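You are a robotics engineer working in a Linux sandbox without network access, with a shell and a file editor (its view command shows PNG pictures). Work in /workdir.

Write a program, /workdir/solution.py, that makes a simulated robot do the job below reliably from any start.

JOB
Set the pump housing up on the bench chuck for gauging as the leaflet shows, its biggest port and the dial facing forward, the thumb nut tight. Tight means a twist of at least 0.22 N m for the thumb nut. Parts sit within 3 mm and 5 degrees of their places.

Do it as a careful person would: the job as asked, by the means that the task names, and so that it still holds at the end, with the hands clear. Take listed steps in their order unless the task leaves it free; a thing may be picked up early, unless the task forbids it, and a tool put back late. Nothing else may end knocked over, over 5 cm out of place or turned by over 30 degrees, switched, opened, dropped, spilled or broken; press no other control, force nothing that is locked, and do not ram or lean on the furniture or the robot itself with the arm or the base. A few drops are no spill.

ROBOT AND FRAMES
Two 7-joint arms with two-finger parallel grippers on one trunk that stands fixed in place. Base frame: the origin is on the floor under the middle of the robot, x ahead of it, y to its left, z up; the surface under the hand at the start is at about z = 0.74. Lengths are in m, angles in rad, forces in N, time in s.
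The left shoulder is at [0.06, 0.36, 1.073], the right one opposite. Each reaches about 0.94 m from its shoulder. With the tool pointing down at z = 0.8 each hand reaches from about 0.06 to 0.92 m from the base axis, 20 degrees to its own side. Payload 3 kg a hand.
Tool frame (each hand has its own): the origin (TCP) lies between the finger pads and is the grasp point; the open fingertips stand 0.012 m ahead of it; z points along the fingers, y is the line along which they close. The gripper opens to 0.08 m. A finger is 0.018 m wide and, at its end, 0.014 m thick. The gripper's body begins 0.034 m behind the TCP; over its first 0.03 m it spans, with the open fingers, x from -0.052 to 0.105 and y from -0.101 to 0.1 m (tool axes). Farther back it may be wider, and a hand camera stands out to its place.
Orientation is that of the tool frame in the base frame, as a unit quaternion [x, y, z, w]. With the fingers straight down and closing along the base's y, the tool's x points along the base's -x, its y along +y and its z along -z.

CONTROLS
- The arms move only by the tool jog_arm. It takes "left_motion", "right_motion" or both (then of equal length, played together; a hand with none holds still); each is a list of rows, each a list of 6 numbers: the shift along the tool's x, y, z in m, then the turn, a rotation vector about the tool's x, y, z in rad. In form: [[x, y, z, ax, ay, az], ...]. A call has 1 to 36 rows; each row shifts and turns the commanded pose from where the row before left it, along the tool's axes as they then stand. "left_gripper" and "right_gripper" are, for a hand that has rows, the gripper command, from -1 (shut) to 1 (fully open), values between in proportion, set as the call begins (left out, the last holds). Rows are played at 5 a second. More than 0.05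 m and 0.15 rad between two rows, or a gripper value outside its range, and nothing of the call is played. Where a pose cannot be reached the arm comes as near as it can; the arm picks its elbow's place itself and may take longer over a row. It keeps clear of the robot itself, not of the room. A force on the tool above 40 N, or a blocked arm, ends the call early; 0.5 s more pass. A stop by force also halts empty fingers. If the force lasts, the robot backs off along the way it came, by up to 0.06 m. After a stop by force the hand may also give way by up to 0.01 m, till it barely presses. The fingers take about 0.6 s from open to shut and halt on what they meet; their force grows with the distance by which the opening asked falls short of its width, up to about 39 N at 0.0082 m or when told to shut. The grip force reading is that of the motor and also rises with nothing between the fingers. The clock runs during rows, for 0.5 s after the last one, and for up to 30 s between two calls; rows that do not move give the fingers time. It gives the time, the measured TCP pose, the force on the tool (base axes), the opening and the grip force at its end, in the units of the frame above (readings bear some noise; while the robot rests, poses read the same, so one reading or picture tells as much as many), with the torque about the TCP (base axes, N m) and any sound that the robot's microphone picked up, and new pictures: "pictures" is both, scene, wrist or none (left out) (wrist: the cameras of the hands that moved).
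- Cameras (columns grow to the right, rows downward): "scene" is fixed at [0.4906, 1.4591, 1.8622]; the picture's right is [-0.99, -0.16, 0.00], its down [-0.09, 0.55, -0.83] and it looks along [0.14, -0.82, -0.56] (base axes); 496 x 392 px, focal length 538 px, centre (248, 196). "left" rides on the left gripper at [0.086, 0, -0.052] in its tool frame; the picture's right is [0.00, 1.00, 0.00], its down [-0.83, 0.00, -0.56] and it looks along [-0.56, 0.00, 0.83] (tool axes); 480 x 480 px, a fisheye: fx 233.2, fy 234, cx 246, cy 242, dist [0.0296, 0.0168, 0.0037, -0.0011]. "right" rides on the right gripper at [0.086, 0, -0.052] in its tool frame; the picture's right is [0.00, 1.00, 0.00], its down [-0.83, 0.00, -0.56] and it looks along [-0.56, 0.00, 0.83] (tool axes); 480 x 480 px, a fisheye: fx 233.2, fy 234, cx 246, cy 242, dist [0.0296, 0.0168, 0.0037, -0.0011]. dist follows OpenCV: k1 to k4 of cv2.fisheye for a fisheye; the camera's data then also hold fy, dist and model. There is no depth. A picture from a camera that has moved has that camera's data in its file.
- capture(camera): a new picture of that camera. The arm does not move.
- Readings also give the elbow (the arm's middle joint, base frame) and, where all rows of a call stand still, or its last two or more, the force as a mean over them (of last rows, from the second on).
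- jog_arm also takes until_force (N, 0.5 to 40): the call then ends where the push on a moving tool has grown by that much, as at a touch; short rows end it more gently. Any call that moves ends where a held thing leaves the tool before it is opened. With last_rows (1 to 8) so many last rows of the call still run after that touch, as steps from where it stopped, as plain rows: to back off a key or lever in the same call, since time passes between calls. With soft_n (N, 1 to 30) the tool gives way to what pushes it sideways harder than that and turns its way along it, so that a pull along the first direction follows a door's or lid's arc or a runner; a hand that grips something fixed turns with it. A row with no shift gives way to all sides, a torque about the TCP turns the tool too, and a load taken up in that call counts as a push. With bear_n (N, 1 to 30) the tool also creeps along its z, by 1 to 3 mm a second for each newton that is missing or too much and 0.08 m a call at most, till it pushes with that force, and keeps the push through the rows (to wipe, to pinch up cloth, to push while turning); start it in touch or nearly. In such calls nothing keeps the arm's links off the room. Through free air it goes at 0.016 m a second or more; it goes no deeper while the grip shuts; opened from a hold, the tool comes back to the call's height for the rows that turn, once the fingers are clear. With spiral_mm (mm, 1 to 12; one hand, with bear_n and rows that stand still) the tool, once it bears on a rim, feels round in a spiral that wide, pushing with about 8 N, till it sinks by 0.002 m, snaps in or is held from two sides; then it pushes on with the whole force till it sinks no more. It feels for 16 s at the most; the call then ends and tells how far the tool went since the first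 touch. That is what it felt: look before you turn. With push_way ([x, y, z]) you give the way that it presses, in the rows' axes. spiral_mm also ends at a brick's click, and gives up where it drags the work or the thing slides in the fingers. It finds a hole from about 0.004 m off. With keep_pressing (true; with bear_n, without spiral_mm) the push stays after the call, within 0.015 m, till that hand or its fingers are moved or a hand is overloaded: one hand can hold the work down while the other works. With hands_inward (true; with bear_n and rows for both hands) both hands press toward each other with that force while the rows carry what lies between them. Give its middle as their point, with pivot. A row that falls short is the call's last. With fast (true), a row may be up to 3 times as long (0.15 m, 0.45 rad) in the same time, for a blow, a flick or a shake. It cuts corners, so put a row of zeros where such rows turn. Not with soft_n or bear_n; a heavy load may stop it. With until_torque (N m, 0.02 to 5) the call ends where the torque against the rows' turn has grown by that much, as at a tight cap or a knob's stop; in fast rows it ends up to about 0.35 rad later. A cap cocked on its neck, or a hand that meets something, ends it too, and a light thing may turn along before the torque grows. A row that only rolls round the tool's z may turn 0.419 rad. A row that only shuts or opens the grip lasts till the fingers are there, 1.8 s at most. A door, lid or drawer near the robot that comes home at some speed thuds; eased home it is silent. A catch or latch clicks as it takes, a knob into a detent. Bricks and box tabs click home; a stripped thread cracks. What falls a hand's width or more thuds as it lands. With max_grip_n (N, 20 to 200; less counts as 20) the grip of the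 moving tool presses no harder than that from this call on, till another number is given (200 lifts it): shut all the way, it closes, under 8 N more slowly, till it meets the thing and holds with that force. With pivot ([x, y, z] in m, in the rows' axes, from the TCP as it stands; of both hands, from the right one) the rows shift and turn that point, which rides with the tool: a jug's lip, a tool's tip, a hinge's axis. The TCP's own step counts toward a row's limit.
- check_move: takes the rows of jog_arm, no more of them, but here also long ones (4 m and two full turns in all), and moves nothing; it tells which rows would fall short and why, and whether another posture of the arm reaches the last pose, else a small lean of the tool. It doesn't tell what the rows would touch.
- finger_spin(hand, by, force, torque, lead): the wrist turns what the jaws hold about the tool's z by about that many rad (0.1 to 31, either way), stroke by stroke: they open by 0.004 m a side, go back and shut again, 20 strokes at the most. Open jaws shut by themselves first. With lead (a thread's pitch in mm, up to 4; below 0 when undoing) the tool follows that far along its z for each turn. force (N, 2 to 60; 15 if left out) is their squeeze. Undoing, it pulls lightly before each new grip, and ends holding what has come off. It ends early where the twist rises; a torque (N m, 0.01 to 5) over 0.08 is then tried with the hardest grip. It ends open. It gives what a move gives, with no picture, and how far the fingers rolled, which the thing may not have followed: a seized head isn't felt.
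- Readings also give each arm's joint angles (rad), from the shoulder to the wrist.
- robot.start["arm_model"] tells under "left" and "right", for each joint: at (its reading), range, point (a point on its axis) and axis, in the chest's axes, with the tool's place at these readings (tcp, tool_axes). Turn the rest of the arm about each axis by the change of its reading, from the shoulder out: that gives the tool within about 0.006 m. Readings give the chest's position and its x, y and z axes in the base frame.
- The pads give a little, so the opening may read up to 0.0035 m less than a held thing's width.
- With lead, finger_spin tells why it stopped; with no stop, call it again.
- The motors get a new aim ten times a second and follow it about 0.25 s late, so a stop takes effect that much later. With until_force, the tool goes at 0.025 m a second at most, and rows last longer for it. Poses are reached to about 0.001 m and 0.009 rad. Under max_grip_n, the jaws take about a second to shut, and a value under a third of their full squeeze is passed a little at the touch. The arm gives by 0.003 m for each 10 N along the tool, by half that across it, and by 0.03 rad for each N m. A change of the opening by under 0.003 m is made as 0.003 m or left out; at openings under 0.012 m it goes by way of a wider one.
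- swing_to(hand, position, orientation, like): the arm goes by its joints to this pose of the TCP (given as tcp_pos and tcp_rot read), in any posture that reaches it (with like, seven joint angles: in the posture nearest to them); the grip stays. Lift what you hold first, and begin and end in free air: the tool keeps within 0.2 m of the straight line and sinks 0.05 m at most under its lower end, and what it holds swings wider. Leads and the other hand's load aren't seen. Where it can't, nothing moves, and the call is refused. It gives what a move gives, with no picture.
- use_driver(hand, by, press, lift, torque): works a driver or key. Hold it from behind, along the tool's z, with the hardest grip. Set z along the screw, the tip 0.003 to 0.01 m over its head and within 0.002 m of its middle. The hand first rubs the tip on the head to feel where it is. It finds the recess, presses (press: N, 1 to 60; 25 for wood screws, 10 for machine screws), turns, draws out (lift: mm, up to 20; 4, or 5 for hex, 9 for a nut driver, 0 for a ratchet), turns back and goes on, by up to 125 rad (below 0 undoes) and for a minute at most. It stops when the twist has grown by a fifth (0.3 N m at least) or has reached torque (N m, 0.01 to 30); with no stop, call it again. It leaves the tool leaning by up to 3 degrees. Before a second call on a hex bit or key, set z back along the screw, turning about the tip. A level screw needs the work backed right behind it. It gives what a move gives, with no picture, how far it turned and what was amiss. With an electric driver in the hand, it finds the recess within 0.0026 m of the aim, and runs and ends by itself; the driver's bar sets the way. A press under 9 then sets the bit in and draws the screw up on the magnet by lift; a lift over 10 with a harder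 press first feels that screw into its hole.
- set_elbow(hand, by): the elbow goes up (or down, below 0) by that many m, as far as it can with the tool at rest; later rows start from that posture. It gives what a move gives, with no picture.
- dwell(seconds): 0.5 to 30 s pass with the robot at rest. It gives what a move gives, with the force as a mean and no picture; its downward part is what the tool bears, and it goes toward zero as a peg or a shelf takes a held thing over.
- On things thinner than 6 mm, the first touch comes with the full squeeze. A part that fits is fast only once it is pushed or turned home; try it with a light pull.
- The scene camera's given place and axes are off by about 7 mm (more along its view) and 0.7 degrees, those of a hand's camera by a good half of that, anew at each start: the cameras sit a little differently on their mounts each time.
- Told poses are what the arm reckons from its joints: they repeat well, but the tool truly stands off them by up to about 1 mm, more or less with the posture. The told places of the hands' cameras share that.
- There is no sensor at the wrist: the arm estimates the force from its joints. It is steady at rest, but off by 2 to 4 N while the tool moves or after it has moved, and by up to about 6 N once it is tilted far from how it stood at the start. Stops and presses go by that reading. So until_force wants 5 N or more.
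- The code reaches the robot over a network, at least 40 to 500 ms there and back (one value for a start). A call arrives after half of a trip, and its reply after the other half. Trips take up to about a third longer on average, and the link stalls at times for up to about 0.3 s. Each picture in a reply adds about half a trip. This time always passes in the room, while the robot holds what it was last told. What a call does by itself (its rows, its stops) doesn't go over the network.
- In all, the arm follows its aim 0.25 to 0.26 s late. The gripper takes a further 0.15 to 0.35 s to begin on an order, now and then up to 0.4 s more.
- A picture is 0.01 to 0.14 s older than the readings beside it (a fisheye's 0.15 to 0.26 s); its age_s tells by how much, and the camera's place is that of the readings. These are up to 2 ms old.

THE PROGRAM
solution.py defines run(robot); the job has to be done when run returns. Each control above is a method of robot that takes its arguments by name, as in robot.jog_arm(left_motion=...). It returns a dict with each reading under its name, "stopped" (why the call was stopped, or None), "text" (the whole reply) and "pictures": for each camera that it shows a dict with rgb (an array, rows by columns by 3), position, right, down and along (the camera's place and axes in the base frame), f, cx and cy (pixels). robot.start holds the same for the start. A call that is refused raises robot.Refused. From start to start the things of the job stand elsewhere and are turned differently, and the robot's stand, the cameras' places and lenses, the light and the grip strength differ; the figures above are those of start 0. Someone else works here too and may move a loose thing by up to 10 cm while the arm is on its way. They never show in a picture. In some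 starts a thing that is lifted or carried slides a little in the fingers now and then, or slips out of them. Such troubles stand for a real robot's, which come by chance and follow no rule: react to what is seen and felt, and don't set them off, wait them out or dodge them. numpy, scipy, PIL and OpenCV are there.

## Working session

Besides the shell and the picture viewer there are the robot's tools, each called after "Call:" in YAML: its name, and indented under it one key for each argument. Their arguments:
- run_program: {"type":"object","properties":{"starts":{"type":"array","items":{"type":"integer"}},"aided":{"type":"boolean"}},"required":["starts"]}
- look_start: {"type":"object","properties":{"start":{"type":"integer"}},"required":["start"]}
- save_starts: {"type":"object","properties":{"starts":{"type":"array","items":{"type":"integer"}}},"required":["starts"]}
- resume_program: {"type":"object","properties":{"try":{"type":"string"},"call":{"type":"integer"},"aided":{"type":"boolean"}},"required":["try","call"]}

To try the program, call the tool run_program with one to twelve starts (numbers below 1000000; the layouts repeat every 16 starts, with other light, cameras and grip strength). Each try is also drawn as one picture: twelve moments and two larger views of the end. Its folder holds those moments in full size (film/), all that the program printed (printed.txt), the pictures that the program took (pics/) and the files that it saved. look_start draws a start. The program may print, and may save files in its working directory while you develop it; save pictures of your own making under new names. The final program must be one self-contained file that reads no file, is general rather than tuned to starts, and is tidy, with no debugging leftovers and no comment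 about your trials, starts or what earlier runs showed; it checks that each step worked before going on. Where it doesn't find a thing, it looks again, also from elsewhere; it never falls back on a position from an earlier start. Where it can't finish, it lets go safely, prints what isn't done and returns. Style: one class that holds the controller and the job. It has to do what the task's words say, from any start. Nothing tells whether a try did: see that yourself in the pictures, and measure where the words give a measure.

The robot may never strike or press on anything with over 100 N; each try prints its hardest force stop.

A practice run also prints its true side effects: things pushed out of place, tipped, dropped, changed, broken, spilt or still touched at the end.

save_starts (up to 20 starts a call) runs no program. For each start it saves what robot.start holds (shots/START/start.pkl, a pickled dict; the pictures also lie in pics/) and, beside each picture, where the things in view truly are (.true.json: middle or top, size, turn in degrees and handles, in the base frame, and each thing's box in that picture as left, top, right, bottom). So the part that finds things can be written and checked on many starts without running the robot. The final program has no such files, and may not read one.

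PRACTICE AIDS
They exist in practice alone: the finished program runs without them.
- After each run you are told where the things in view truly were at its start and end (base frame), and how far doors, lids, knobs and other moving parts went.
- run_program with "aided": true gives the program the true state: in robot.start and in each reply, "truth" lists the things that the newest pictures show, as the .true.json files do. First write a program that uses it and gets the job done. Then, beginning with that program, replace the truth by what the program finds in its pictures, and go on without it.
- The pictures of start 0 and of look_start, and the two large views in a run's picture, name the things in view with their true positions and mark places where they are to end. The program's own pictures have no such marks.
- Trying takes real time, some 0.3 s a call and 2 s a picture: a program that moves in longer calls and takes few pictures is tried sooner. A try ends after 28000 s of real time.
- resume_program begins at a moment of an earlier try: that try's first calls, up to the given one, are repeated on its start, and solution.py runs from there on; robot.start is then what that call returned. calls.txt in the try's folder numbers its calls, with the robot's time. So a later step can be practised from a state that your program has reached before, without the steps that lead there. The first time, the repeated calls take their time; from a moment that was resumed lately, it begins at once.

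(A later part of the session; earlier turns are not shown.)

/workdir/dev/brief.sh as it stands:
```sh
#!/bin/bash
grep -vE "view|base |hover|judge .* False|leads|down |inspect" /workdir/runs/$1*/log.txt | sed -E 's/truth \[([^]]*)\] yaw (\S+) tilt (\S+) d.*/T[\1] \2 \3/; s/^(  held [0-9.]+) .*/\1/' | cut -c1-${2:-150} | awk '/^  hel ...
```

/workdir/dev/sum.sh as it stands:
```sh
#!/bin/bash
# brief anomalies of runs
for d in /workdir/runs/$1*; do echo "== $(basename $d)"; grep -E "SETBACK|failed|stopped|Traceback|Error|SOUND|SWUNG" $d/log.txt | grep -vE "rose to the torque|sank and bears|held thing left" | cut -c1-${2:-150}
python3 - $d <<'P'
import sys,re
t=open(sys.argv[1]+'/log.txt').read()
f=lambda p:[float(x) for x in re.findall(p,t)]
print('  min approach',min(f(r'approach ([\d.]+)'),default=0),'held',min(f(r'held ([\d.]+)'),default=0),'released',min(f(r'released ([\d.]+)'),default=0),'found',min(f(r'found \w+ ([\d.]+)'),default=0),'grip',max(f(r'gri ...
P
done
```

Call:
run_program:
  starts: [259,260,261,262,263,264,265,266,267,268,269,270]

```text
start 259: the program ran to its end; ended at 551 s after 201 calls; force stops 0; side effects: none; picture: runs/051_start259/film.png
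truly, at the start (base frame, m): top jaw middle [0.575, 0.189, 0.754], turned -90.0 degrees; top jaw middle [0.639, 0.195, 0.754], turned -104.0 degrees; top jaw middle [0.714, 0.186, 0.754], turned -88.0 degrees; pump housing middle [0.79, 0.371, 0.784], turned -54.0 degrees; setting disc middle [0.602, -0.121, 0.775], turned -104.0 degrees; gauge arm middle [0.681, -0.259, 0.747], turned -89.0 degrees; dial gauge middle [0.813, -0.297, 0.802], turned -64.0 degrees; thumb nut middle [0.572, -0.248, 0.754], turned -68.0 degrees
truly, at the end (base frame, m): top jaw middle [0.73, 0.02, 0.827], turned -180.0 degrees; top jaw middle [0.775, 0.046, 0.827], turned 60.0 degrees; top jaw middle [0.775, -0.006, 0.827], turned -60.0 degrees; pump housing middle [0.758, 0.02, 0.874], turned -103.0 degrees; setting disc middle [0.761, 0.021, 0.899], turned 101.0 degrees; gauge arm middle [0.76, -0.029, 0.972], turned -90.0 degrees; dial gauge middle [0.76, 0.02, 0.991], turned -90.0 degrees; thumb nut middle [0.76, -0.077, 0.993], turned -91.0 degrees
The set-up is complete.
real s 1061 cpu 70 views 64

start 260: the program ran to its end; ended at 689 s after 209 calls; force stops 0; side effects: none; picture: runs/051_start260/film.png
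truly, at the start (base frame, m): top jaw middle [0.583, 0.169, 0.754], turned -114.0 degrees; top jaw middle [0.684, 0.181, 0.754], turned -81.0 degrees; top jaw middle [0.761, 0.201, 0.754], turned -49.0 degrees; pump housing middle [0.707, 0.355, 0.784], turned -99.0 degrees; setting disc middle [0.611, -0.107, 0.775], turned -126.0 degrees; gauge arm middle [0.702, -0.245, 0.747], turned -109.0 degrees; dial gauge middle [0.828, -0.217, 0.802], turned -83.0 degrees; thumb nut middle [0.681, -0.358, 0.754], turned -123.0 degrees
truly, at the end (base frame, m): top jaw middle [0.775, -0.006, 0.827], turned -59.0 degrees; top jaw middle [0.775, 0.046, 0.827], turned 60.0 degrees; top jaw middle [0.73, 0.02, 0.827], turned -180.0 degrees; pump housing middle [0.757, 0.019, 0.874], turned -103.0 degrees; setting disc middle [0.761, 0.02, 0.899], turned 9.0 degrees; gauge arm middle [0.76, -0.029, 0.972], turned -90.0 degrees; dial gauge middle [0.76, 0.02, 0.991], turned -90.0 degrees; thumb nut middle [0.76, -0.077, 0.993], turned -151.0 degrees
Setback: the top jaw slipped out of the fingers.
The set-up is complete.
real s 1250 cpu 85 views 67

start 261: the program ran to its end; ended at 575 s after 210 calls; force stops 0; side effects: none; picture: runs/051_start261/film.png
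truly, at the start (base frame, m): top jaw middle [0.624, 0.223, 0.754], turned -98.0 degrees; top jaw middle [0.694, 0.147, 0.754], turned -87.0 degrees; top jaw middle [0.71, 0.222, 0.754], turned -51.0 degrees; pump housing middle [0.832, 0.374, 0.784], turned -55.0 degrees; setting disc middle [0.597, -0.113, 0.775], turned -72.0 degrees; gauge arm middle [0.779, -0.231, 0.747], turned -101.0 degrees; dial gauge middle [0.856, -0.3, 0.802], turned -83.0 degrees; thumb nut middle [0.618, -0.196, 0.754], turned -89.0 degrees
truly, at the end (base frame, m): top jaw middle [0.775, 0.046, 0.827], turned 60.0 degrees; top jaw middle [0.775, -0.006, 0.827], turned -59.0 degrees; top jaw middle [0.73, 0.02, 0.827], turned -180.0 degrees; pump housing middle [0.757, 0.02, 0.874], turned -102.0 degrees; setting disc middle [0.76, 0.02, 0.899], turned 156.0 degrees; gauge arm middle [0.76, -0.029, 0.972], turned -90.0 degrees; dial gauge middle [0.76, 0.02, 0.991], turned -90.0 degrees; thumb nut middle [0.76, -0.077, 0.993], turned -115.0 degrees
Setback: something has been moved.
The set-up is complete.
real s 1147 cpu 74 views 68

start 262: the program ran to its end; ended at 601 s after 211 calls; force stops 0; side effects: none; picture: runs/051_start262/film.png
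truly, at the start (base frame, m): top jaw middle [0.607, 0.191, 0.754], turned -85.0 degrees; top jaw middle [0.657, 0.231, 0.754], turned -108.0 degrees; top jaw middle [0.779, 0.153, 0.754], turned -88.0 degrees; pump housing middle [0.809, 0.391, 0.784], turned -81.0 degrees; setting disc middle [0.637, -0.133, 0.775], turned -109.0 degrees; gauge arm middle [0.729, -0.242, 0.747], turned -75.0 degrees; dial gauge middle [0.824, -0.288, 0.802], turned -74.0 degrees; thumb nut middle [0.742, -0.356, 0.754], turned -96.0 degrees
truly, at the end (base frame, m): top jaw middle [0.73, 0.02, 0.827], turned -179.0 degrees; top jaw middle [0.775, 0.046, 0.827], turned 60.0 degrees; top jaw middle [0.775, -0.006, 0.827], turned -60.0 degrees; pump housing middle [0.757, 0.02, 0.874], turned -102.0 degrees; setting disc middle [0.76, 0.02, 0.899], turned 131.0 degrees; gauge arm middle [0.76, -0.029, 0.972], turned -90.0 degrees; dial gauge middle [0.759, 0.02, 0.991], turned -90.0 degrees; thumb nut middle [0.76, -0.077, 0.993], turned -120.0 degrees
Setback: the fingers cannot get at the top jaw.
Setback: the fingers cannot get at the top jaw.
Setback: the fingers cannot get at the top jaw.
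The set-up is complete.
real s 1151 cpu 86 views 69

start 263: the program ran to its end; ended at 663 s after 250 calls; force stops 0; side effects: none; picture: runs/051_start263/film.png
truly, at the start (base frame, m): top jaw middle [0.631, 0.084, 0.754], turned -111.0 degrees; top jaw middle [0.71, 0.156, 0.754], turned -79.0 degrees; top jaw middle [0.663, 0.238, 0.754], turned -65.0 degrees; pump housing middle [0.742, 0.357, 0.784], turned -89.0 degrees; setting disc middle [0.602, -0.125, 0.775], turned -83.0 degrees; gauge arm middle [0.713, -0.256, 0.747], turned -71.0 degrees; dial gauge middle [0.839, -0.254, 0.802], turned -124.0 degrees; thumb nut middle [0.568, -0.311, 0.754], turned -73.0 degrees
truly, at the end (base frame, m): top jaw middle [0.775, -0.006, 0.827], turned -59.0 degrees; top jaw middle [0.775, 0.046, 0.827], turned 60.0 degrees; top jaw middle [0.73, 0.02, 0.827], turned 180.0 degrees; pump housing middle [0.758, 0.02, 0.874], turned -102.0 degrees; setting disc middle [0.761, 0.02, 0.899], turned 142.0 degrees; gauge arm middle [0.76, -0.029, 0.972], turned -90.0 degrees; dial gauge middle [0.759, 0.02, 0.991], turned -90.0 degrees; thumb nut middle [0.76, -0.077, 0.993], turned -98.0 degrees
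Setback: something has been moved.
The set-up is complete.
real s 1162 cpu 81 views 83

start 264: the program ran to its end; ended at 570 s after 194 calls; force stops 0; side effects: none; picture: runs/051_start264/film.png
truly, at the start (base frame, m): top jaw middle [0.559, 0.214, 0.754], turned -67.0 degrees; top jaw middle [0.551, 0.127, 0.754], turned -98.0 degrees; top jaw middle [0.667, 0.231, 0.754], turned -69.0 degrees; pump housing middle [0.766, 0.37, 0.784], turned -106.0 degrees; setting disc middle [0.617, -0.054, 0.775], turned -98.0 degrees; gauge arm middle [0.662, -0.198, 0.747], turned -119.0 degrees; dial gauge middle [0.81, -0.248, 0.802], turned -55.0 degrees; thumb nut middle [0.686, -0.3, 0.754], turned -104.0 degrees; gauge rest middle [0.81, -0.247, 0.765], turned -55.0 degrees
truly, at the end (base frame, m): top jaw middle [0.775, -0.006, 0.827], turned -60.0 degrees; top jaw middle [0.73, 0.02, 0.827], turned -180.0 degrees; top jaw middle [0.775, 0.046, 0.827], turned 61.0 degrees; pump housing middle [0.758, 0.02, 0.874], turned -102.0 degrees; setting disc middle [0.761, 0.02, 0.899], turned -98.0 degrees; gauge arm middle [0.76, -0.029, 0.972], turned -90.0 degrees; dial gauge middle [0.759, 0.02, 0.991], turned -90.0 degrees; thumb nut middle [0.76, -0.077, 0.993], turned -131.0 degrees
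The set-up is complete.
real s 1133 cpu 69 views 63

start 265: the program ran to its end; ended at 640 s after 207 calls; force stops 0; side effects: none; picture: runs/051_start265/film.png
truly, at the start (base frame, m): top jaw middle [0.569, 0.142, 0.754], turned -117.0 degrees; top jaw middle [0.632, 0.142, 0.754], turned -116.0 degrees; top jaw middle [0.804, 0.2, 0.754], turned -115.0 degrees; pump housing middle [0.836, 0.338, 0.784], turned -87.0 degrees; setting disc middle [0.615, -0.105, 0.775], turned -114.0 degrees; gauge arm middle [0.772, -0.272, 0.747], turned -96.0 degrees; dial gauge middle [0.854, -0.26, 0.802], turned -69.0 degrees; thumb nut middle [0.608, -0.337, 0.754], turned -88.0 degrees
truly, at the end (base frame, m): top jaw middle [0.775, -0.006, 0.827], turned -60.0 degrees; top jaw middle [0.775, 0.046, 0.827], turned 60.0 degrees; top jaw middle [0.73, 0.02, 0.827], turned -180.0 degrees; pump housing middle [0.758, 0.02, 0.874], turned -102.0 degrees; setting disc middle [0.76, 0.021, 0.899], turned 22.0 degrees; gauge arm middle [0.76, -0.029, 0.972], turned -90.0 degrees; dial gauge middle [0.76, 0.02, 0.991], turned -90.0 degrees; thumb nut middle [0.76, -0.077, 0.993], turned -114.0 degrees
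Setback: something has been moved.
The set-up is complete.
real s 1195 cpu 79 views 69

start 266: the program ran to its end; ended at 650 s after 223 calls; force stops 1, the hardest at 40 N; side effects: none; picture: runs/051_start266/film.png
truly, at the start (base frame, m): top jaw middle [0.574, 0.099, 0.754], turned -63.0 degrees; top jaw middle [0.663, 0.255, 0.754], turned -99.0 degrees; top jaw middle [0.695, 0.183, 0.754], turned -65.0 degrees; pump housing middle [0.841, 0.376, 0.784], turned -70.0 degrees; setting disc middle [0.623, -0.096, 0.775], turned -76.0 degrees; gauge arm middle [0.725, -0.266, 0.747], turned -88.0 degrees; dial gauge middle [0.823, -0.165, 0.802], turned -76.0 degrees; thumb nut middle [0.651, -0.252, 0.754], turned -98.0 degrees; gauge rest middle [0.824, -0.165, 0.765], turned -76.0 degrees
truly, at the end (base frame, m): top jaw middle [0.73, 0.02, 0.827], turned -180.0 degrees; top jaw middle [0.775, 0.046, 0.827], turned 60.0 degrees; top jaw middle [0.775, -0.006, 0.827], turned -61.0 degrees; pump housing middle [0.757, 0.019, 0.874], turned -102.0 degrees; setting disc middle [0.76, 0.02, 0.899], turned 169.0 degrees; gauge arm middle [0.76, -0.029, 0.972], turned -90.0 degrees; dial gauge middle [0.76, 0.02, 0.991], turned -90.0 degrees; thumb nut middle [0.76, -0.077, 0.993], turned -122.0 degrees
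Setback: the setting disc slipped out of the fingers.
Setback: the hand did not get to the setting disc.
Setback: something has been moved.
The set-up is complete.
real s 1208 cpu 90 views 72

start 267: the program ran to its end; ended at 588 s after 221 calls; force stops 0; side effects: none; picture: runs/051_start267/film.png
truly, at the start (base frame, m): top jaw middle [0.601, 0.202, 0.754], turned -111.0 degrees; top jaw middle [0.695, 0.138, 0.754], turned -115.0 degrees; top jaw middle [0.766, 0.19, 0.754], turned -100.0 degrees; pump housing middle [0.765, 0.403, 0.784], turned -101.0 degrees; setting disc middle [0.634, -0.117, 0.775], turned -68.0 degrees; gauge arm middle [0.743, -0.25, 0.747], turned -59.0 degrees; dial gauge middle [0.838, -0.167, 0.802], turned -82.0 degrees; thumb nut middle [0.623, -0.224, 0.754], turned -93.0 degrees
truly, at the end (base frame, m): top jaw middle [0.775, -0.006, 0.827], turned -60.0 degrees; top jaw middle [0.73, 0.02, 0.827], turned -180.0 degrees; top jaw middle [0.775, 0.046, 0.827], turned 61.0 degrees; pump housing middle [0.757, 0.02, 0.874], turned -102.0 degrees; setting disc middle [0.76, 0.02, 0.899], turned 36.0 degrees; gauge arm middle [0.76, -0.029, 0.972], turned -90.0 degrees; dial gauge middle [0.76, 0.02, 0.991], turned -90.0 degrees; thumb nut middle [0.76, -0.077, 0.993], turned -119.0 degrees
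The set-up is complete.
real s 1132 cpu 72 views 71

start 268: the program ran to its end; ended at 648 s after 222 calls; force stops 0; side effects: none; picture: runs/051_start268/film.png
truly, at the start (base frame, m): top jaw middle [0.58, 0.199, 0.754], turned -76.0 degrees; top jaw middle [0.554, 0.102, 0.754], turned -107.0 degrees; top jaw middle [0.855, 0.225, 0.754], turned -101.0 degrees; pump housing middle [0.748, 0.391, 0.784], turned -43.0 degrees; setting disc middle [0.591, -0.087, 0.775], turned -71.0 degrees; gauge arm middle [0.712, -0.215, 0.747], turned -56.0 degrees; dial gauge middle [0.845, -0.292, 0.802], turned -73.0 degrees; thumb nut middle [0.6, -0.211, 0.754], turned -76.0 degrees
truly, at the end (base frame, m): top jaw middle [0.73, 0.02, 0.827], turned -180.0 degrees; top jaw middle [0.775, 0.046, 0.827], turned 60.0 degrees; top jaw middle [0.775, -0.006, 0.827], turned -60.0 degrees; pump housing middle [0.757, 0.021, 0.874], turned -102.0 degrees; setting disc middle [0.76, 0.021, 0.899], turned 151.0 degrees; gauge arm middle [0.76, -0.029, 0.972], turned -90.0 degrees; dial gauge middle [0.76, 0.02, 0.991], turned -90.0 degrees; thumb nut middle [0.76, -0.077, 0.993], turned -100.0 degrees
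The set-up is complete.
real s 1136 cpu 69 views 72

start 269: the program ran to its end; ended at 571 s after 211 calls; force stops 0; side effects: none; picture: runs/051_start269/film.png
truly, at the start (base frame, m): top jaw middle [0.601, 0.142, 0.754], turned -105.0 degrees; top jaw middle [0.662, 0.134, 0.754], turned -79.0 degrees; top jaw middle [0.744, 0.14, 0.754], turned -95.0 degrees; pump housing middle [0.747, 0.359, 0.784], turned -69.0 degrees; setting disc middle [0.612, -0.055, 0.775], turned -92.0 degrees; gauge arm middle [0.746, -0.19, 0.747], turned -85.0 degrees; dial gauge middle [0.826, -0.243, 0.802], turned -94.0 degrees; thumb nut middle [0.665, -0.198, 0.754], turned -80.0 degrees; gauge rest middle [0.826, -0.243, 0.765], turned -94.0 degrees
truly, at the end (base frame, m): top jaw middle [0.775, 0.046, 0.827], turned 59.0 degrees; top jaw middle [0.73, 0.02, 0.827], turned -180.0 degrees; top jaw middle [0.775, -0.006, 0.827], turned -60.0 degrees; pump housing middle [0.758, 0.02, 0.874], turned -103.0 degrees; setting disc middle [0.761, 0.02, 0.899], turned -86.0 degrees; gauge arm middle [0.76, -0.029, 0.972], turned -90.0 degrees; dial gauge middle [0.76, 0.02, 0.991], turned -90.0 degrees; thumb nut middle [0.76, -0.077, 0.993], turned -106.0 degrees
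Setback: something has been moved.
The set-up is complete.
real s 1128 cpu 76 views 69

start 270: the program ran to its end; ended at 649 s after 221 calls; force stops 0; side effects: none; picture: runs/051_start270/film.png
truly, at the start (base frame, m): top jaw middle [0.699, 0.14, 0.754], turned -86.0 degrees; top jaw middle [0.809, 0.244, 0.754], turned -68.0 degrees; top jaw middle [0.815, 0.145, 0.754], turned -83.0 degrees; pump housing middle [0.719, 0.388, 0.784], turned -109.0 degrees; setting disc middle [0.605, -0.097, 0.775], turned -91.0 degrees; gauge arm middle [0.634, -0.208, 0.747], turned -52.0 degrees; dial gauge middle [0.83, -0.306, 0.802], turned -68.0 degrees; thumb nut middle [0.721, -0.242, 0.754], turned -62.0 degrees
truly, at the end (base frame, m): top jaw middle [0.775, -0.006, 0.827], turned -59.0 degrees; top jaw middle [0.775, 0.046, 0.827], turned 60.0 degrees; top jaw middle [0.73, 0.02, 0.827], turned 180.0 degrees; pump housing middle [0.758, 0.019, 0.874], turned -102.0 degrees; setting disc middle [0.76, 0.02, 0.899], turned -61.0 degrees; gauge arm middle [0.76, -0.029, 0.972], turned -91.0 degrees; dial gauge middle [0.76, 0.02, 0.991], turned -90.0 degrees; thumb nut middle [0.76, -0.077, 0.993], turned -92.0 degrees
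The set-up is complete.
real s 1142 cpu 75 views 73
```

```bash
cd /workdir/dev; ./sum.sh 051
```

```text
== 051_start259
  min approach 0.63 held 0.45 released 0.66 found 0.59 grip 40.4 base [('chuck', 0.35), ('chuck', 0.34)] spins 3 insp ['housing 0.74', 'disc 0.67', 'arm 0.6', 'nut 0.43', 'dial 0.68']
== 051_start260
SETBACK the top jaw slipped out of the fingers t 130.2
   travel failed True (0.679 0.186 0.990 cam 110 z[-0.12 0.32]) (0.684 0.180 0.786 cam -82 z[0.02 -0.17]) [0.288, 0.709, -0.023, 1.84, 0.34, 0.55, 1.6
  min approach 0.62 held 0.56 released 0.66 found 0.61 grip 28.5 base [] spins 3 insp ['housing 0.82', 'disc 0.75', 'arm 0.78', 'nut 0.71', 'dial 0.76']
== 051_start261
SETBACK something has been moved t 242.6
  min approach 0.0 held 0.51 released 0.64 found 0.59 grip 28.5 base [('chuck', 0.0), ('chuck', 0.0)] spins 3 insp ['housing 0.76', 'disc 0.75', 'arm 0.61', 'nut 0.64', 'dial 0.65']
== 051_start262
SETBACK the fingers cannot get at the top jaw t 167.4
SETBACK the fingers cannot get at the top jaw t 176.9
SETBACK the fingers cannot get at the top jaw t 182.6
  min approach 0.61 held 0.51 released 0.62 found 0.61 grip 43.5 base [('chuck', 0.41), ('chuck', 0.42)] spins 3 insp ['housing 0.7', 'disc 0.72', 'arm 0.61', 'nut 0.61', 'dial 0.69']
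== 051_start263
SETBACK something has been moved t 210.9
  min approach 0.0 held 0.58 released 0.55 found 0.69 grip 38.3 base [('chuck', 0.36), ('chuck', 0.37)] spins 3 insp ['housing 0.81', 'disc 0.78', 'arm 0.7', 'nut 0.52', 'dial 0.76']
== 051_start264
  min approach 0.64 held 0.51 released 0.6 found 0.63 grip 39.3 base [] spins 3 insp ['housing 0.81', 'disc 0.78', 'arm 0.72', 'nut 0.67', 'dial 0.75']
== 051_start265
SETBACK something has been moved t 113.6
  min approach 0.0 held 0.53 released 0.61 found 0.66 grip 30.2 base [('chuck', 0.22), ('chuck', 0.23)] spins 3 insp ['housing 0.83', 'disc 0.78', 'arm 0.74', 'nut 0.4', 'dial 0.77']
== 051_start266
SETBACK the setting disc slipped out of the fingers t 263.9
   stopped: stopped in row 3 (right hand): the force on the tool passed its limit at 40 N (the readings are from
   travel failed True (0.640 -0.079 0.842 cam -135 z[-0.24 -0.24]) (0.640 -0.079 0.856 cam -135 z[-0.24 -0.24]) [0.274, 0.766, 0.265, 1.477, -0.297, 1
SETBACK the hand did not get to the setting disc t 283.1
SETBACK something has been moved t 372.4
  min approach 0.0 held 0.52 released 0.64 found 0.51 grip 38.5 base [] spins 3 insp ['housing 0.74', 'disc 0.77', 'arm 0.64', 'nut 0.69', 'dial 0.71']
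== 051_start267
  min approach 0.64 held 0.57 released 0.62 found 0.66 grip 41.2 base [('chuck', 0.2), ('chuck', 0.21)] spins 3 insp ['housing 0.78', 'disc 0.8', 'arm 0.73', 'nut 0.67', 'dial 0.74']
== 051_start268
  min approach 0.66 held 0.56 released 0.63 found 0.68 grip 33.4 base [] spins 3 insp ['housing 0.8', 'disc 0.77', 'arm 0.74', 'nut 0.72', 'dial 0.75']
== 051_start269
SETBACK something has been moved t 239.3
  min approach 0.01 held 0.5 released 0.61 found 0.61 grip 28.6 base [('chuck', 0.33), ('chuck', 0.24)] spins 3 insp ['housing 0.76', 'disc 0.76', 'arm 0.67', 'nut 0.62', 'dial 0.72']
== 051_start270
  min approach 0.56 held 0.54 released 0.67 found 0.61 grip 45.4 base [] spins 3 insp ['housing 0.76', 'disc 0.68', 'arm 0.63', 'nut 0.64', 'dial 0.69']
```

```bash
cd /workdir/dev; ./brief.sh 051_start266 220 | sed -n 1,80p
```

```text
chuck 0.811 (760.0 19.5 744.3 yaw -0.2 up[-0.6 0.7 1.00])
leaflet 0.927 (985.9 110.3 739.8 yaw 5.1 up[0.0 0.0 1.00])
calibrated right 6 [-1.06  0.96  2.58 -0.44 11.32  8.27] (760.2 19.4 739.5 yaw -0.1 up[0.0 0.1 1.00]) 0.804
calibrated left 6 [-5.72  1.05  2.37  5.44 11.08  5.04] (759.9 19.7 739.2 yaw -0.0 up[0.0 -0.0 1.00]) 0.859
  found leaflet 0.97 (973.9 109.0 743.8 yaw 4.2 up[0.5 -0.1 1.00]) 
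  found housing 0.84 (843.9 377.9 739.5 yaw 32.7 up[-0.2 -0.4 1.00]) 
  found disc 0.89 (622.7 -96.2 739.6 yaw -0.1 up[-0.1 -0.0 1.00]) 
  found arm 0.85 (726.8 -314.4 739.9 yaw 92.1 up[-0.0 0.1 1.00]) 
  found dial 0.51 (823.5 -165.5 824.3 yaw 13.6 up[0.1 -0.0 1.00]) 
  found rest 0.94 (823.9 -166.4 739.3 yaw 13.6 up[-0.1 0.1 1.00]) 
  found jaw 0.89 (698.2 177.0 739.8 yaw 114.7 up[-0.0 -0.0 1.00]) 
  found jaw 0.87 (662.1 248.3 739.6 yaw 81.6 up[0.0 -0.0 1.00]) 
  found jaw 0.87 (576.7 92.7 739.3 yaw 117.0 up[0.0 0.0 1.00]) 
  found nut 0.63 (651.8 -251.9 739.8 yaw -0.0 up[-0.0 -0.0 1.00]) 
PLAN jaw left True 0.52 pick (0.663 0.254 0.757 cam -98 z[-0.03 -0.17]) place (0.775 0.046 0.830 cam 60 z[0.09 0.15]) t 73.0
  ... a0.9 a0.82
 gripped 20.7 37.6 [-0.62 -0.41 -0.12 | 0.2 -0.0 -0.2]
  ... 0.73 0.81 0.81
  press {} [0.13 -0.01 0.47 | -0.0 0.0 -0.0] [-1.7, 0.4, 8.8]
  released 0.83 0.0 (777.8 51.6 812.7 yaw -120.1 up[2.0 -0.9 1.00])
  judge jaw True [-0.68 -0.04 0.00 | 0.8 1.9 -0.1] 
PLAN jaw left True 0.74 pick (0.696 0.183 0.757 cam 115 z[0.07 -0.16]) place (0.775 -0.007 0.830 cam 120 z[0.09 -0.15]) t 139.4
  ... a0.87 a0.72
 gripped 20.7 38.5 [-0.50 0.09 0.00 | 0.1 0.3 0.0]
  ... 0.77 0.63 0.7
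  press {} [-0.06 0.90 0.93 | -0.0 -0.1 -0.1] [-4.2, 0.5, 8.4]
  released 0.74 0.0 (777.9 -12.3 813.7 yaw 119.0 up[-0.0 0.5 1.00])
  judge jaw True [-0.51 0.11 1.09 | -0.6 -0.1 -1.0] 
PLAN jaw left True 0.86 pick (0.575 0.095 0.756 cam 117 z[-0.16 0.30]) place (0.726 0.020 0.830 cam -0 z[0.34 0.00]) t 168.0
  ... a0.78 a0.76
 gripped 20.7 37.5 [1.06 -0.10 -0.77 | 0.1 -0.1 -0.1]
  ... 0.71 0.76 0.74
  press {} [0.20 0.30 0.32 | 0.0 0.3 0.0] [0.3, 3.3, 8.0]
  released 0.79 0.0 (721.9 19.5 812.4 yaw 0.1 up[1.6 0.9 1.00])
  judge jaw True [-1.04 -0.15 -0.26 | -0.9 1.6 0.1] 
PLAN housing left True 0.52 pick (0.845 0.419 0.818 cam -2 z[0.18 0.00]) place (0.784 0.054 0.907 cam -35 z[0.14 -0.10]) t 201.3
  ... a0.83 a0.85
 gripped 11.5 37.6 [-0.09 -0.10 0.08 | -0.0 0.1 0.3]
  ... 0.78 0.81 0.81
  press {} [0.18 0.17 0.61 | -0.2 -0.1 0.0] [2.0, -0.5, 1.2]
  released 0.85 0.0 (760.3 19.2 830.3 yaw 0.1 up[0.1 0.1 1.00])
  judge housing True [0.39 -0.46 1.33 | -0.1 0.1 0.2] 
PLAN disc right True 0.56 pick (0.623 -0.096 0.800 cam 180 z[-0.34 0.00]) place (0.760 0.020 0.923 cam -30 z[0.30 -0.17]) t 234.4
  ... a0.86 a0.8
 gripped 23.7 38.0 [0.07 0.16 -0.22 | -0.0 -0.4 0.2]
   slid 0.67 -> 0.76 [0.74 0.62 0.84 | -0.3 2.1 -0.1]
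  ... 0.76
   stopped: stopped in row 7 (right hand): the held thing left the tool; the commanded pose is now the measured 
  LOST disc fallen True
SETBACK the setting disc slipped out of the fingers t 263.9
  found disc 0.76 (629.6 -90.3 739.7 yaw 0.0 up[-0.1 0.1 1.00]) 
PLAN disc right True 0.36 pick (0.630 -0.090 0.800 cam 180 z[-0.34 -0.00]) place (0.760 0.020 0.923 cam -30 z[0.30 -0.17]) t 273.5
  ... a0.88
   stopped: stopped in row 3 (right hand): the force on the tool passed its limit at 40 N (the readings are from
   travel failed True (0.640 -0.079 0.842 cam -135 z[-0.24 -0.24]) (0.640 -0.079 0.856 cam -135 z[-0.24 -0.24]) [0.274, 0.766, 0.265, 1.477, -0.297, 1.278, -0.145]
SETBACK the hand did not get to the setting disc t 283.1
PLAN disc right True 0.47 pick (0.630 -0.090 0.799 cam 45 z[0.24 0.24]) place (0.760 0.020 0.923 cam -30 z[0.30 -0.17]) t 283.1
  ... a0.82 a0.75
 gripped 23.7 37.3 [0.44 -0.20 -0.23 | -0.0 -0.1 -0.0]
   slid 0.61 -> 0.68 [0.41 -0.13 -1.23 | 0.4 -1.0 0.2]
  ... 0.68
   slid 0.69 -> 0.82 [1.57 0.51 -1.47 | -0.0 -0.6 0.0]
  ... 0.82
   slid 0.71 -> 0.83 [1.55 0.53 -1.54 | -0.1 -0.7 -0.0]
  ... 0.83
  press {} [-0.06 0.27 1.17 | 0.3 0.0 0.3] [3.2, 1.9, 7.4]
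  released 0.72 0.0 (760.0 19.7 864.3 yaw -29.8 up[-0.3 0.1 1.00])
  judge disc True [0.03 0.08 1.31 | -0.1 -0.4 0.3] 
PLAN arm right True 0.65 pick (0.726 -0.281 0.757 cam -88 z[-0.01 0.17]) place (0.760 -0.044 0.983 cam -90 z[-0.00 0.17]) t 325.9
  ... a0.83 a0.84
 gripped 25.5 38.2 [-0.04 -0.28 -0.40 | 0.3 0.3 0.1]
  ... 0.72
   slid 0.63 -> 0.73 [-0.87 0.40 -0.20 | -1.4 2.7 0.4]
  ... 0.73 0.69
  press {} [-0.35 0.91 -1.13 | -0.1 -0.2 0.0] [-3.1, 4.4, 10.0]
  released 0.78 0.0 (760.3 -77.0 965.2 yaw 90.0 up[0.5 2.8 1.00])
  judge arm True [0.20 0.39 0.08 | -2.7 0.5 0.0] 
PLAN nut right True 0.41 pick (0.652 -0.252 0.761 cam 180 z[0.00 0.00]) place (0.760 -0.077 1.000 cam 180 z[-0.00 -0.00]) t 362.1
  ... a0.62 a0.0
  LOST nut fallen False
```

```bash
cd /workdir/runs/051_start266; grep -n -B12 -A12 "passed its limit" log.txt | cut -c1-260; n=$(grep -n "passed its limit" replies.txt | head -1 | cut -d: -f1); sed -n "$((n-40)),$((n+30))p" replies.txt | cut -c1-400; ls film | head -20
```

```text
135-   stopped: stopped in row 7 (right hand): the held thing left the tool; the commanded pose is now the measured 
136-  LOST disc fallen True
137-SETBACK the setting disc slipped out of the fingers t 263.9
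138-      view 41 call 122
139-   leads disc 0.00/0.77 0.00/0.37 0.00/0.35 0.00/0.30 0.00/0.30
140-      view 42 call 124
141-   leads disc 0.76/0.77 0.20/0.36
142-  found disc 0.76 (629.6 -90.3 739.7 yaw 0.0 up[-0.1 0.1 1.00]) 
143-  judge disc False [-130.39 -109.89 -123.21 | -0.1 -0.1 0.0] 
144-PLAN disc right True 0.36 pick (0.630 -0.090 0.800 cam 180 z[-0.34 -0.00]) place (0.760 0.020 0.923 cam -30 z[0.30 -0.17]) t 273.5
145-      view 43 call 127
146- approach 0.88 (630.1 -89.9 739.4 yaw 44.8 up[0.1 0.1 1.00]) 
147:   stopped: stopped in row 3 (right hand): the force on the tool passed its limit at 40 N (the readings are from
148-   travel failed True (0.640 -0.079 0.842 cam -135 z[-0.24 -0.24]) (0.640 -0.079 0.856 cam -135 z[-0.24 -0.24]) [0.274, 0.766, 0.265, 1.477, -0.297, 1.278, -0.145]
149-SETBACK the hand did not get to the setting disc t 283.1
150-PLAN disc right True 0.47 pick (0.630 -0.090 0.799 cam 45 z[0.24 0.24]) place (0.760 0.020 0.923 cam -30 z[0.30 -0.17]) t 283.1
151-      view 44 call 130
152- approach 0.82 (629.3 -91.1 738.7 yaw 89.7 up[0.1 0.1 1.00]) 
153-      view 45 call 132
154- approach 0.75 (629.4 -91.2 739.0 yaw 89.9 up[-0.0 0.1 1.00]) 
155- gripped 23.7 37.3 [0.44 -0.20 -0.23 | -0.0 -0.1 -0.0]
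156-      view 46 call 137
157-   slid 0.61 -> 0.68 [0.41 -0.13 -1.23 | 0.4 -1.0 0.2]
158-  held 0.68 [0.41 -0.13 -1.23 | 0.4 -1.0 0.2] 23.7
159-      view 47 call 140
left_grip_force: 0.1
left_joint angles: [-0.559, -0.459, 0.424, 2.424, 0.197, 1.141, -0.25]
left_elbow: [0.0159, 0.2928, 1.39]
right_tcp_pos: [0.6406, -0.0788, 0.8833]
right_tcp_rot: [-0.378, 0.909, -0.067, -0.162]
right_ft_force: [-1.1, 0.3, 2.7]
right_torque: [-0.07, -0.17, 0.1]
right_width: 0.0368
right_grip_force: 0.0
right_joint angles: [0.269, 0.728, 0.276, 1.468, -0.286, 1.323, -0.159]
right_elbow: [0.3141, -0.2672, 1.2561]
right joints allow a turn about the tool's z of: [2.443, -3.84]
chest position: [-0.0, 0.0, 1.0731]
chest axes: [[1.0, 0.0, 0.0], [0.0, 1.0, 0.0], [0.0, 0.0, 1.0]]

127 capture {'camera': 'right'}
taken

128 jog_arm {'right_motion': 3}
t: 283.1
left_tcp_pos: [0.4777, 0.3977, 1.0993]
left_tcp_rot: [-0.003, 1.0, 0.003, 0.003]
left_ft_force: [0.3, 0.1, -0.3]
left_torque: [-0.01, -0.08, -0.1]
left_width: 0.0216
left_grip_force: 0.1
left_joint angles: [-0.559, -0.459, 0.424, 2.424, 0.197, 1.141, -0.25]
left_elbow: [0.0159, 0.2928, 1.39]
right_tcp_pos: [0.6404, -0.0793, 0.8562]
right_tcp_rot: [-0.375, 0.91, -0.068, -0.161]
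right_ft_force: [-1.6, 0.1, 1.8]
right_torque: [0.05, -0.2, 0.15]
right_width: 0.0368
right_grip_force: 0.2
right_joint angles: [0.274, 0.766, 0.265, 1.477, -0.297, 1.278, -0.145]
right_elbow: [0.3199, -0.2642, 1.246]
right joints allow a turn about the tool's z of: [2.793, -3.84]
chest position: [-0.0, 0.0, 1.0731]
chest axes: [[1.0, 0.0, 0.0], [0.0, 1.0, 0.0], [0.0, 0.0, 1.0]]
stops so far: 1, the hardest at 40 N
stopped in row 3 (right hand): the force on the tool passed its limit at 40 N (the readings are from after the stop); the commanded pose is now the measured one

129 jog_arm {'right_motion': 34}
t: 293.8
left_tcp_pos: [0.4778, 0.3976, 1.0992]
left_tcp_rot: [-0.003, 1.0, 0.003, 0.003]
left_ft_force: [0.5, 0.1, -0.8]
left_torque: [0.0, 0.1, 0.01]
left_width: 0.0216
left_grip_force: 0.0
left_joint angles: [-0.557, -0.459, 0.424, 2.424, 0.197, 1.141, -0.25]
left_elbow: [0.0159, 0.2928, 1.39]
right_tcp_pos: [0.6298, -0.1057, 0.8838]
right_tcp_rot: [0.697, 0.697, 0.12, -0.121]
right_ft_force: [0.0, 2.0, 0.8]
right_torque: [-0.13, 0.04, -0.02]
right_width: 0.0368
right_grip_force: 0.0
right_joint angles: [0.272, 0.443, 0.108, 2.012, 0.483, 0.62, 1.55]
right_elbow: [0.2589, -0.2951, 1.3232]
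right joints allow a turn about the tool's z of: [0.524, -6.109]
chest position: [-0.0, 0.0, 1.0731]
chest axes: [[1.0, 0.0, 0.0], [0.0, 1.0, 0.0], [0.0, 0.0, 1.0]]
stops so far: 1, the hardest at 40 N

130 capture {'camera': 'right'}
taken

131 jog_arm {'right_motion': 3}
t: 295.6
left_tcp_pos: [0.4778, 0.3976, 1.0992]
00_0s.png
01_26s.png
02_51s.png
03_73s.png
04_128s.png
05_158s.png
06_201s.png
07_243s.png
08_311s.png
09_390s.png
10_545s.png
11_650s.png
```

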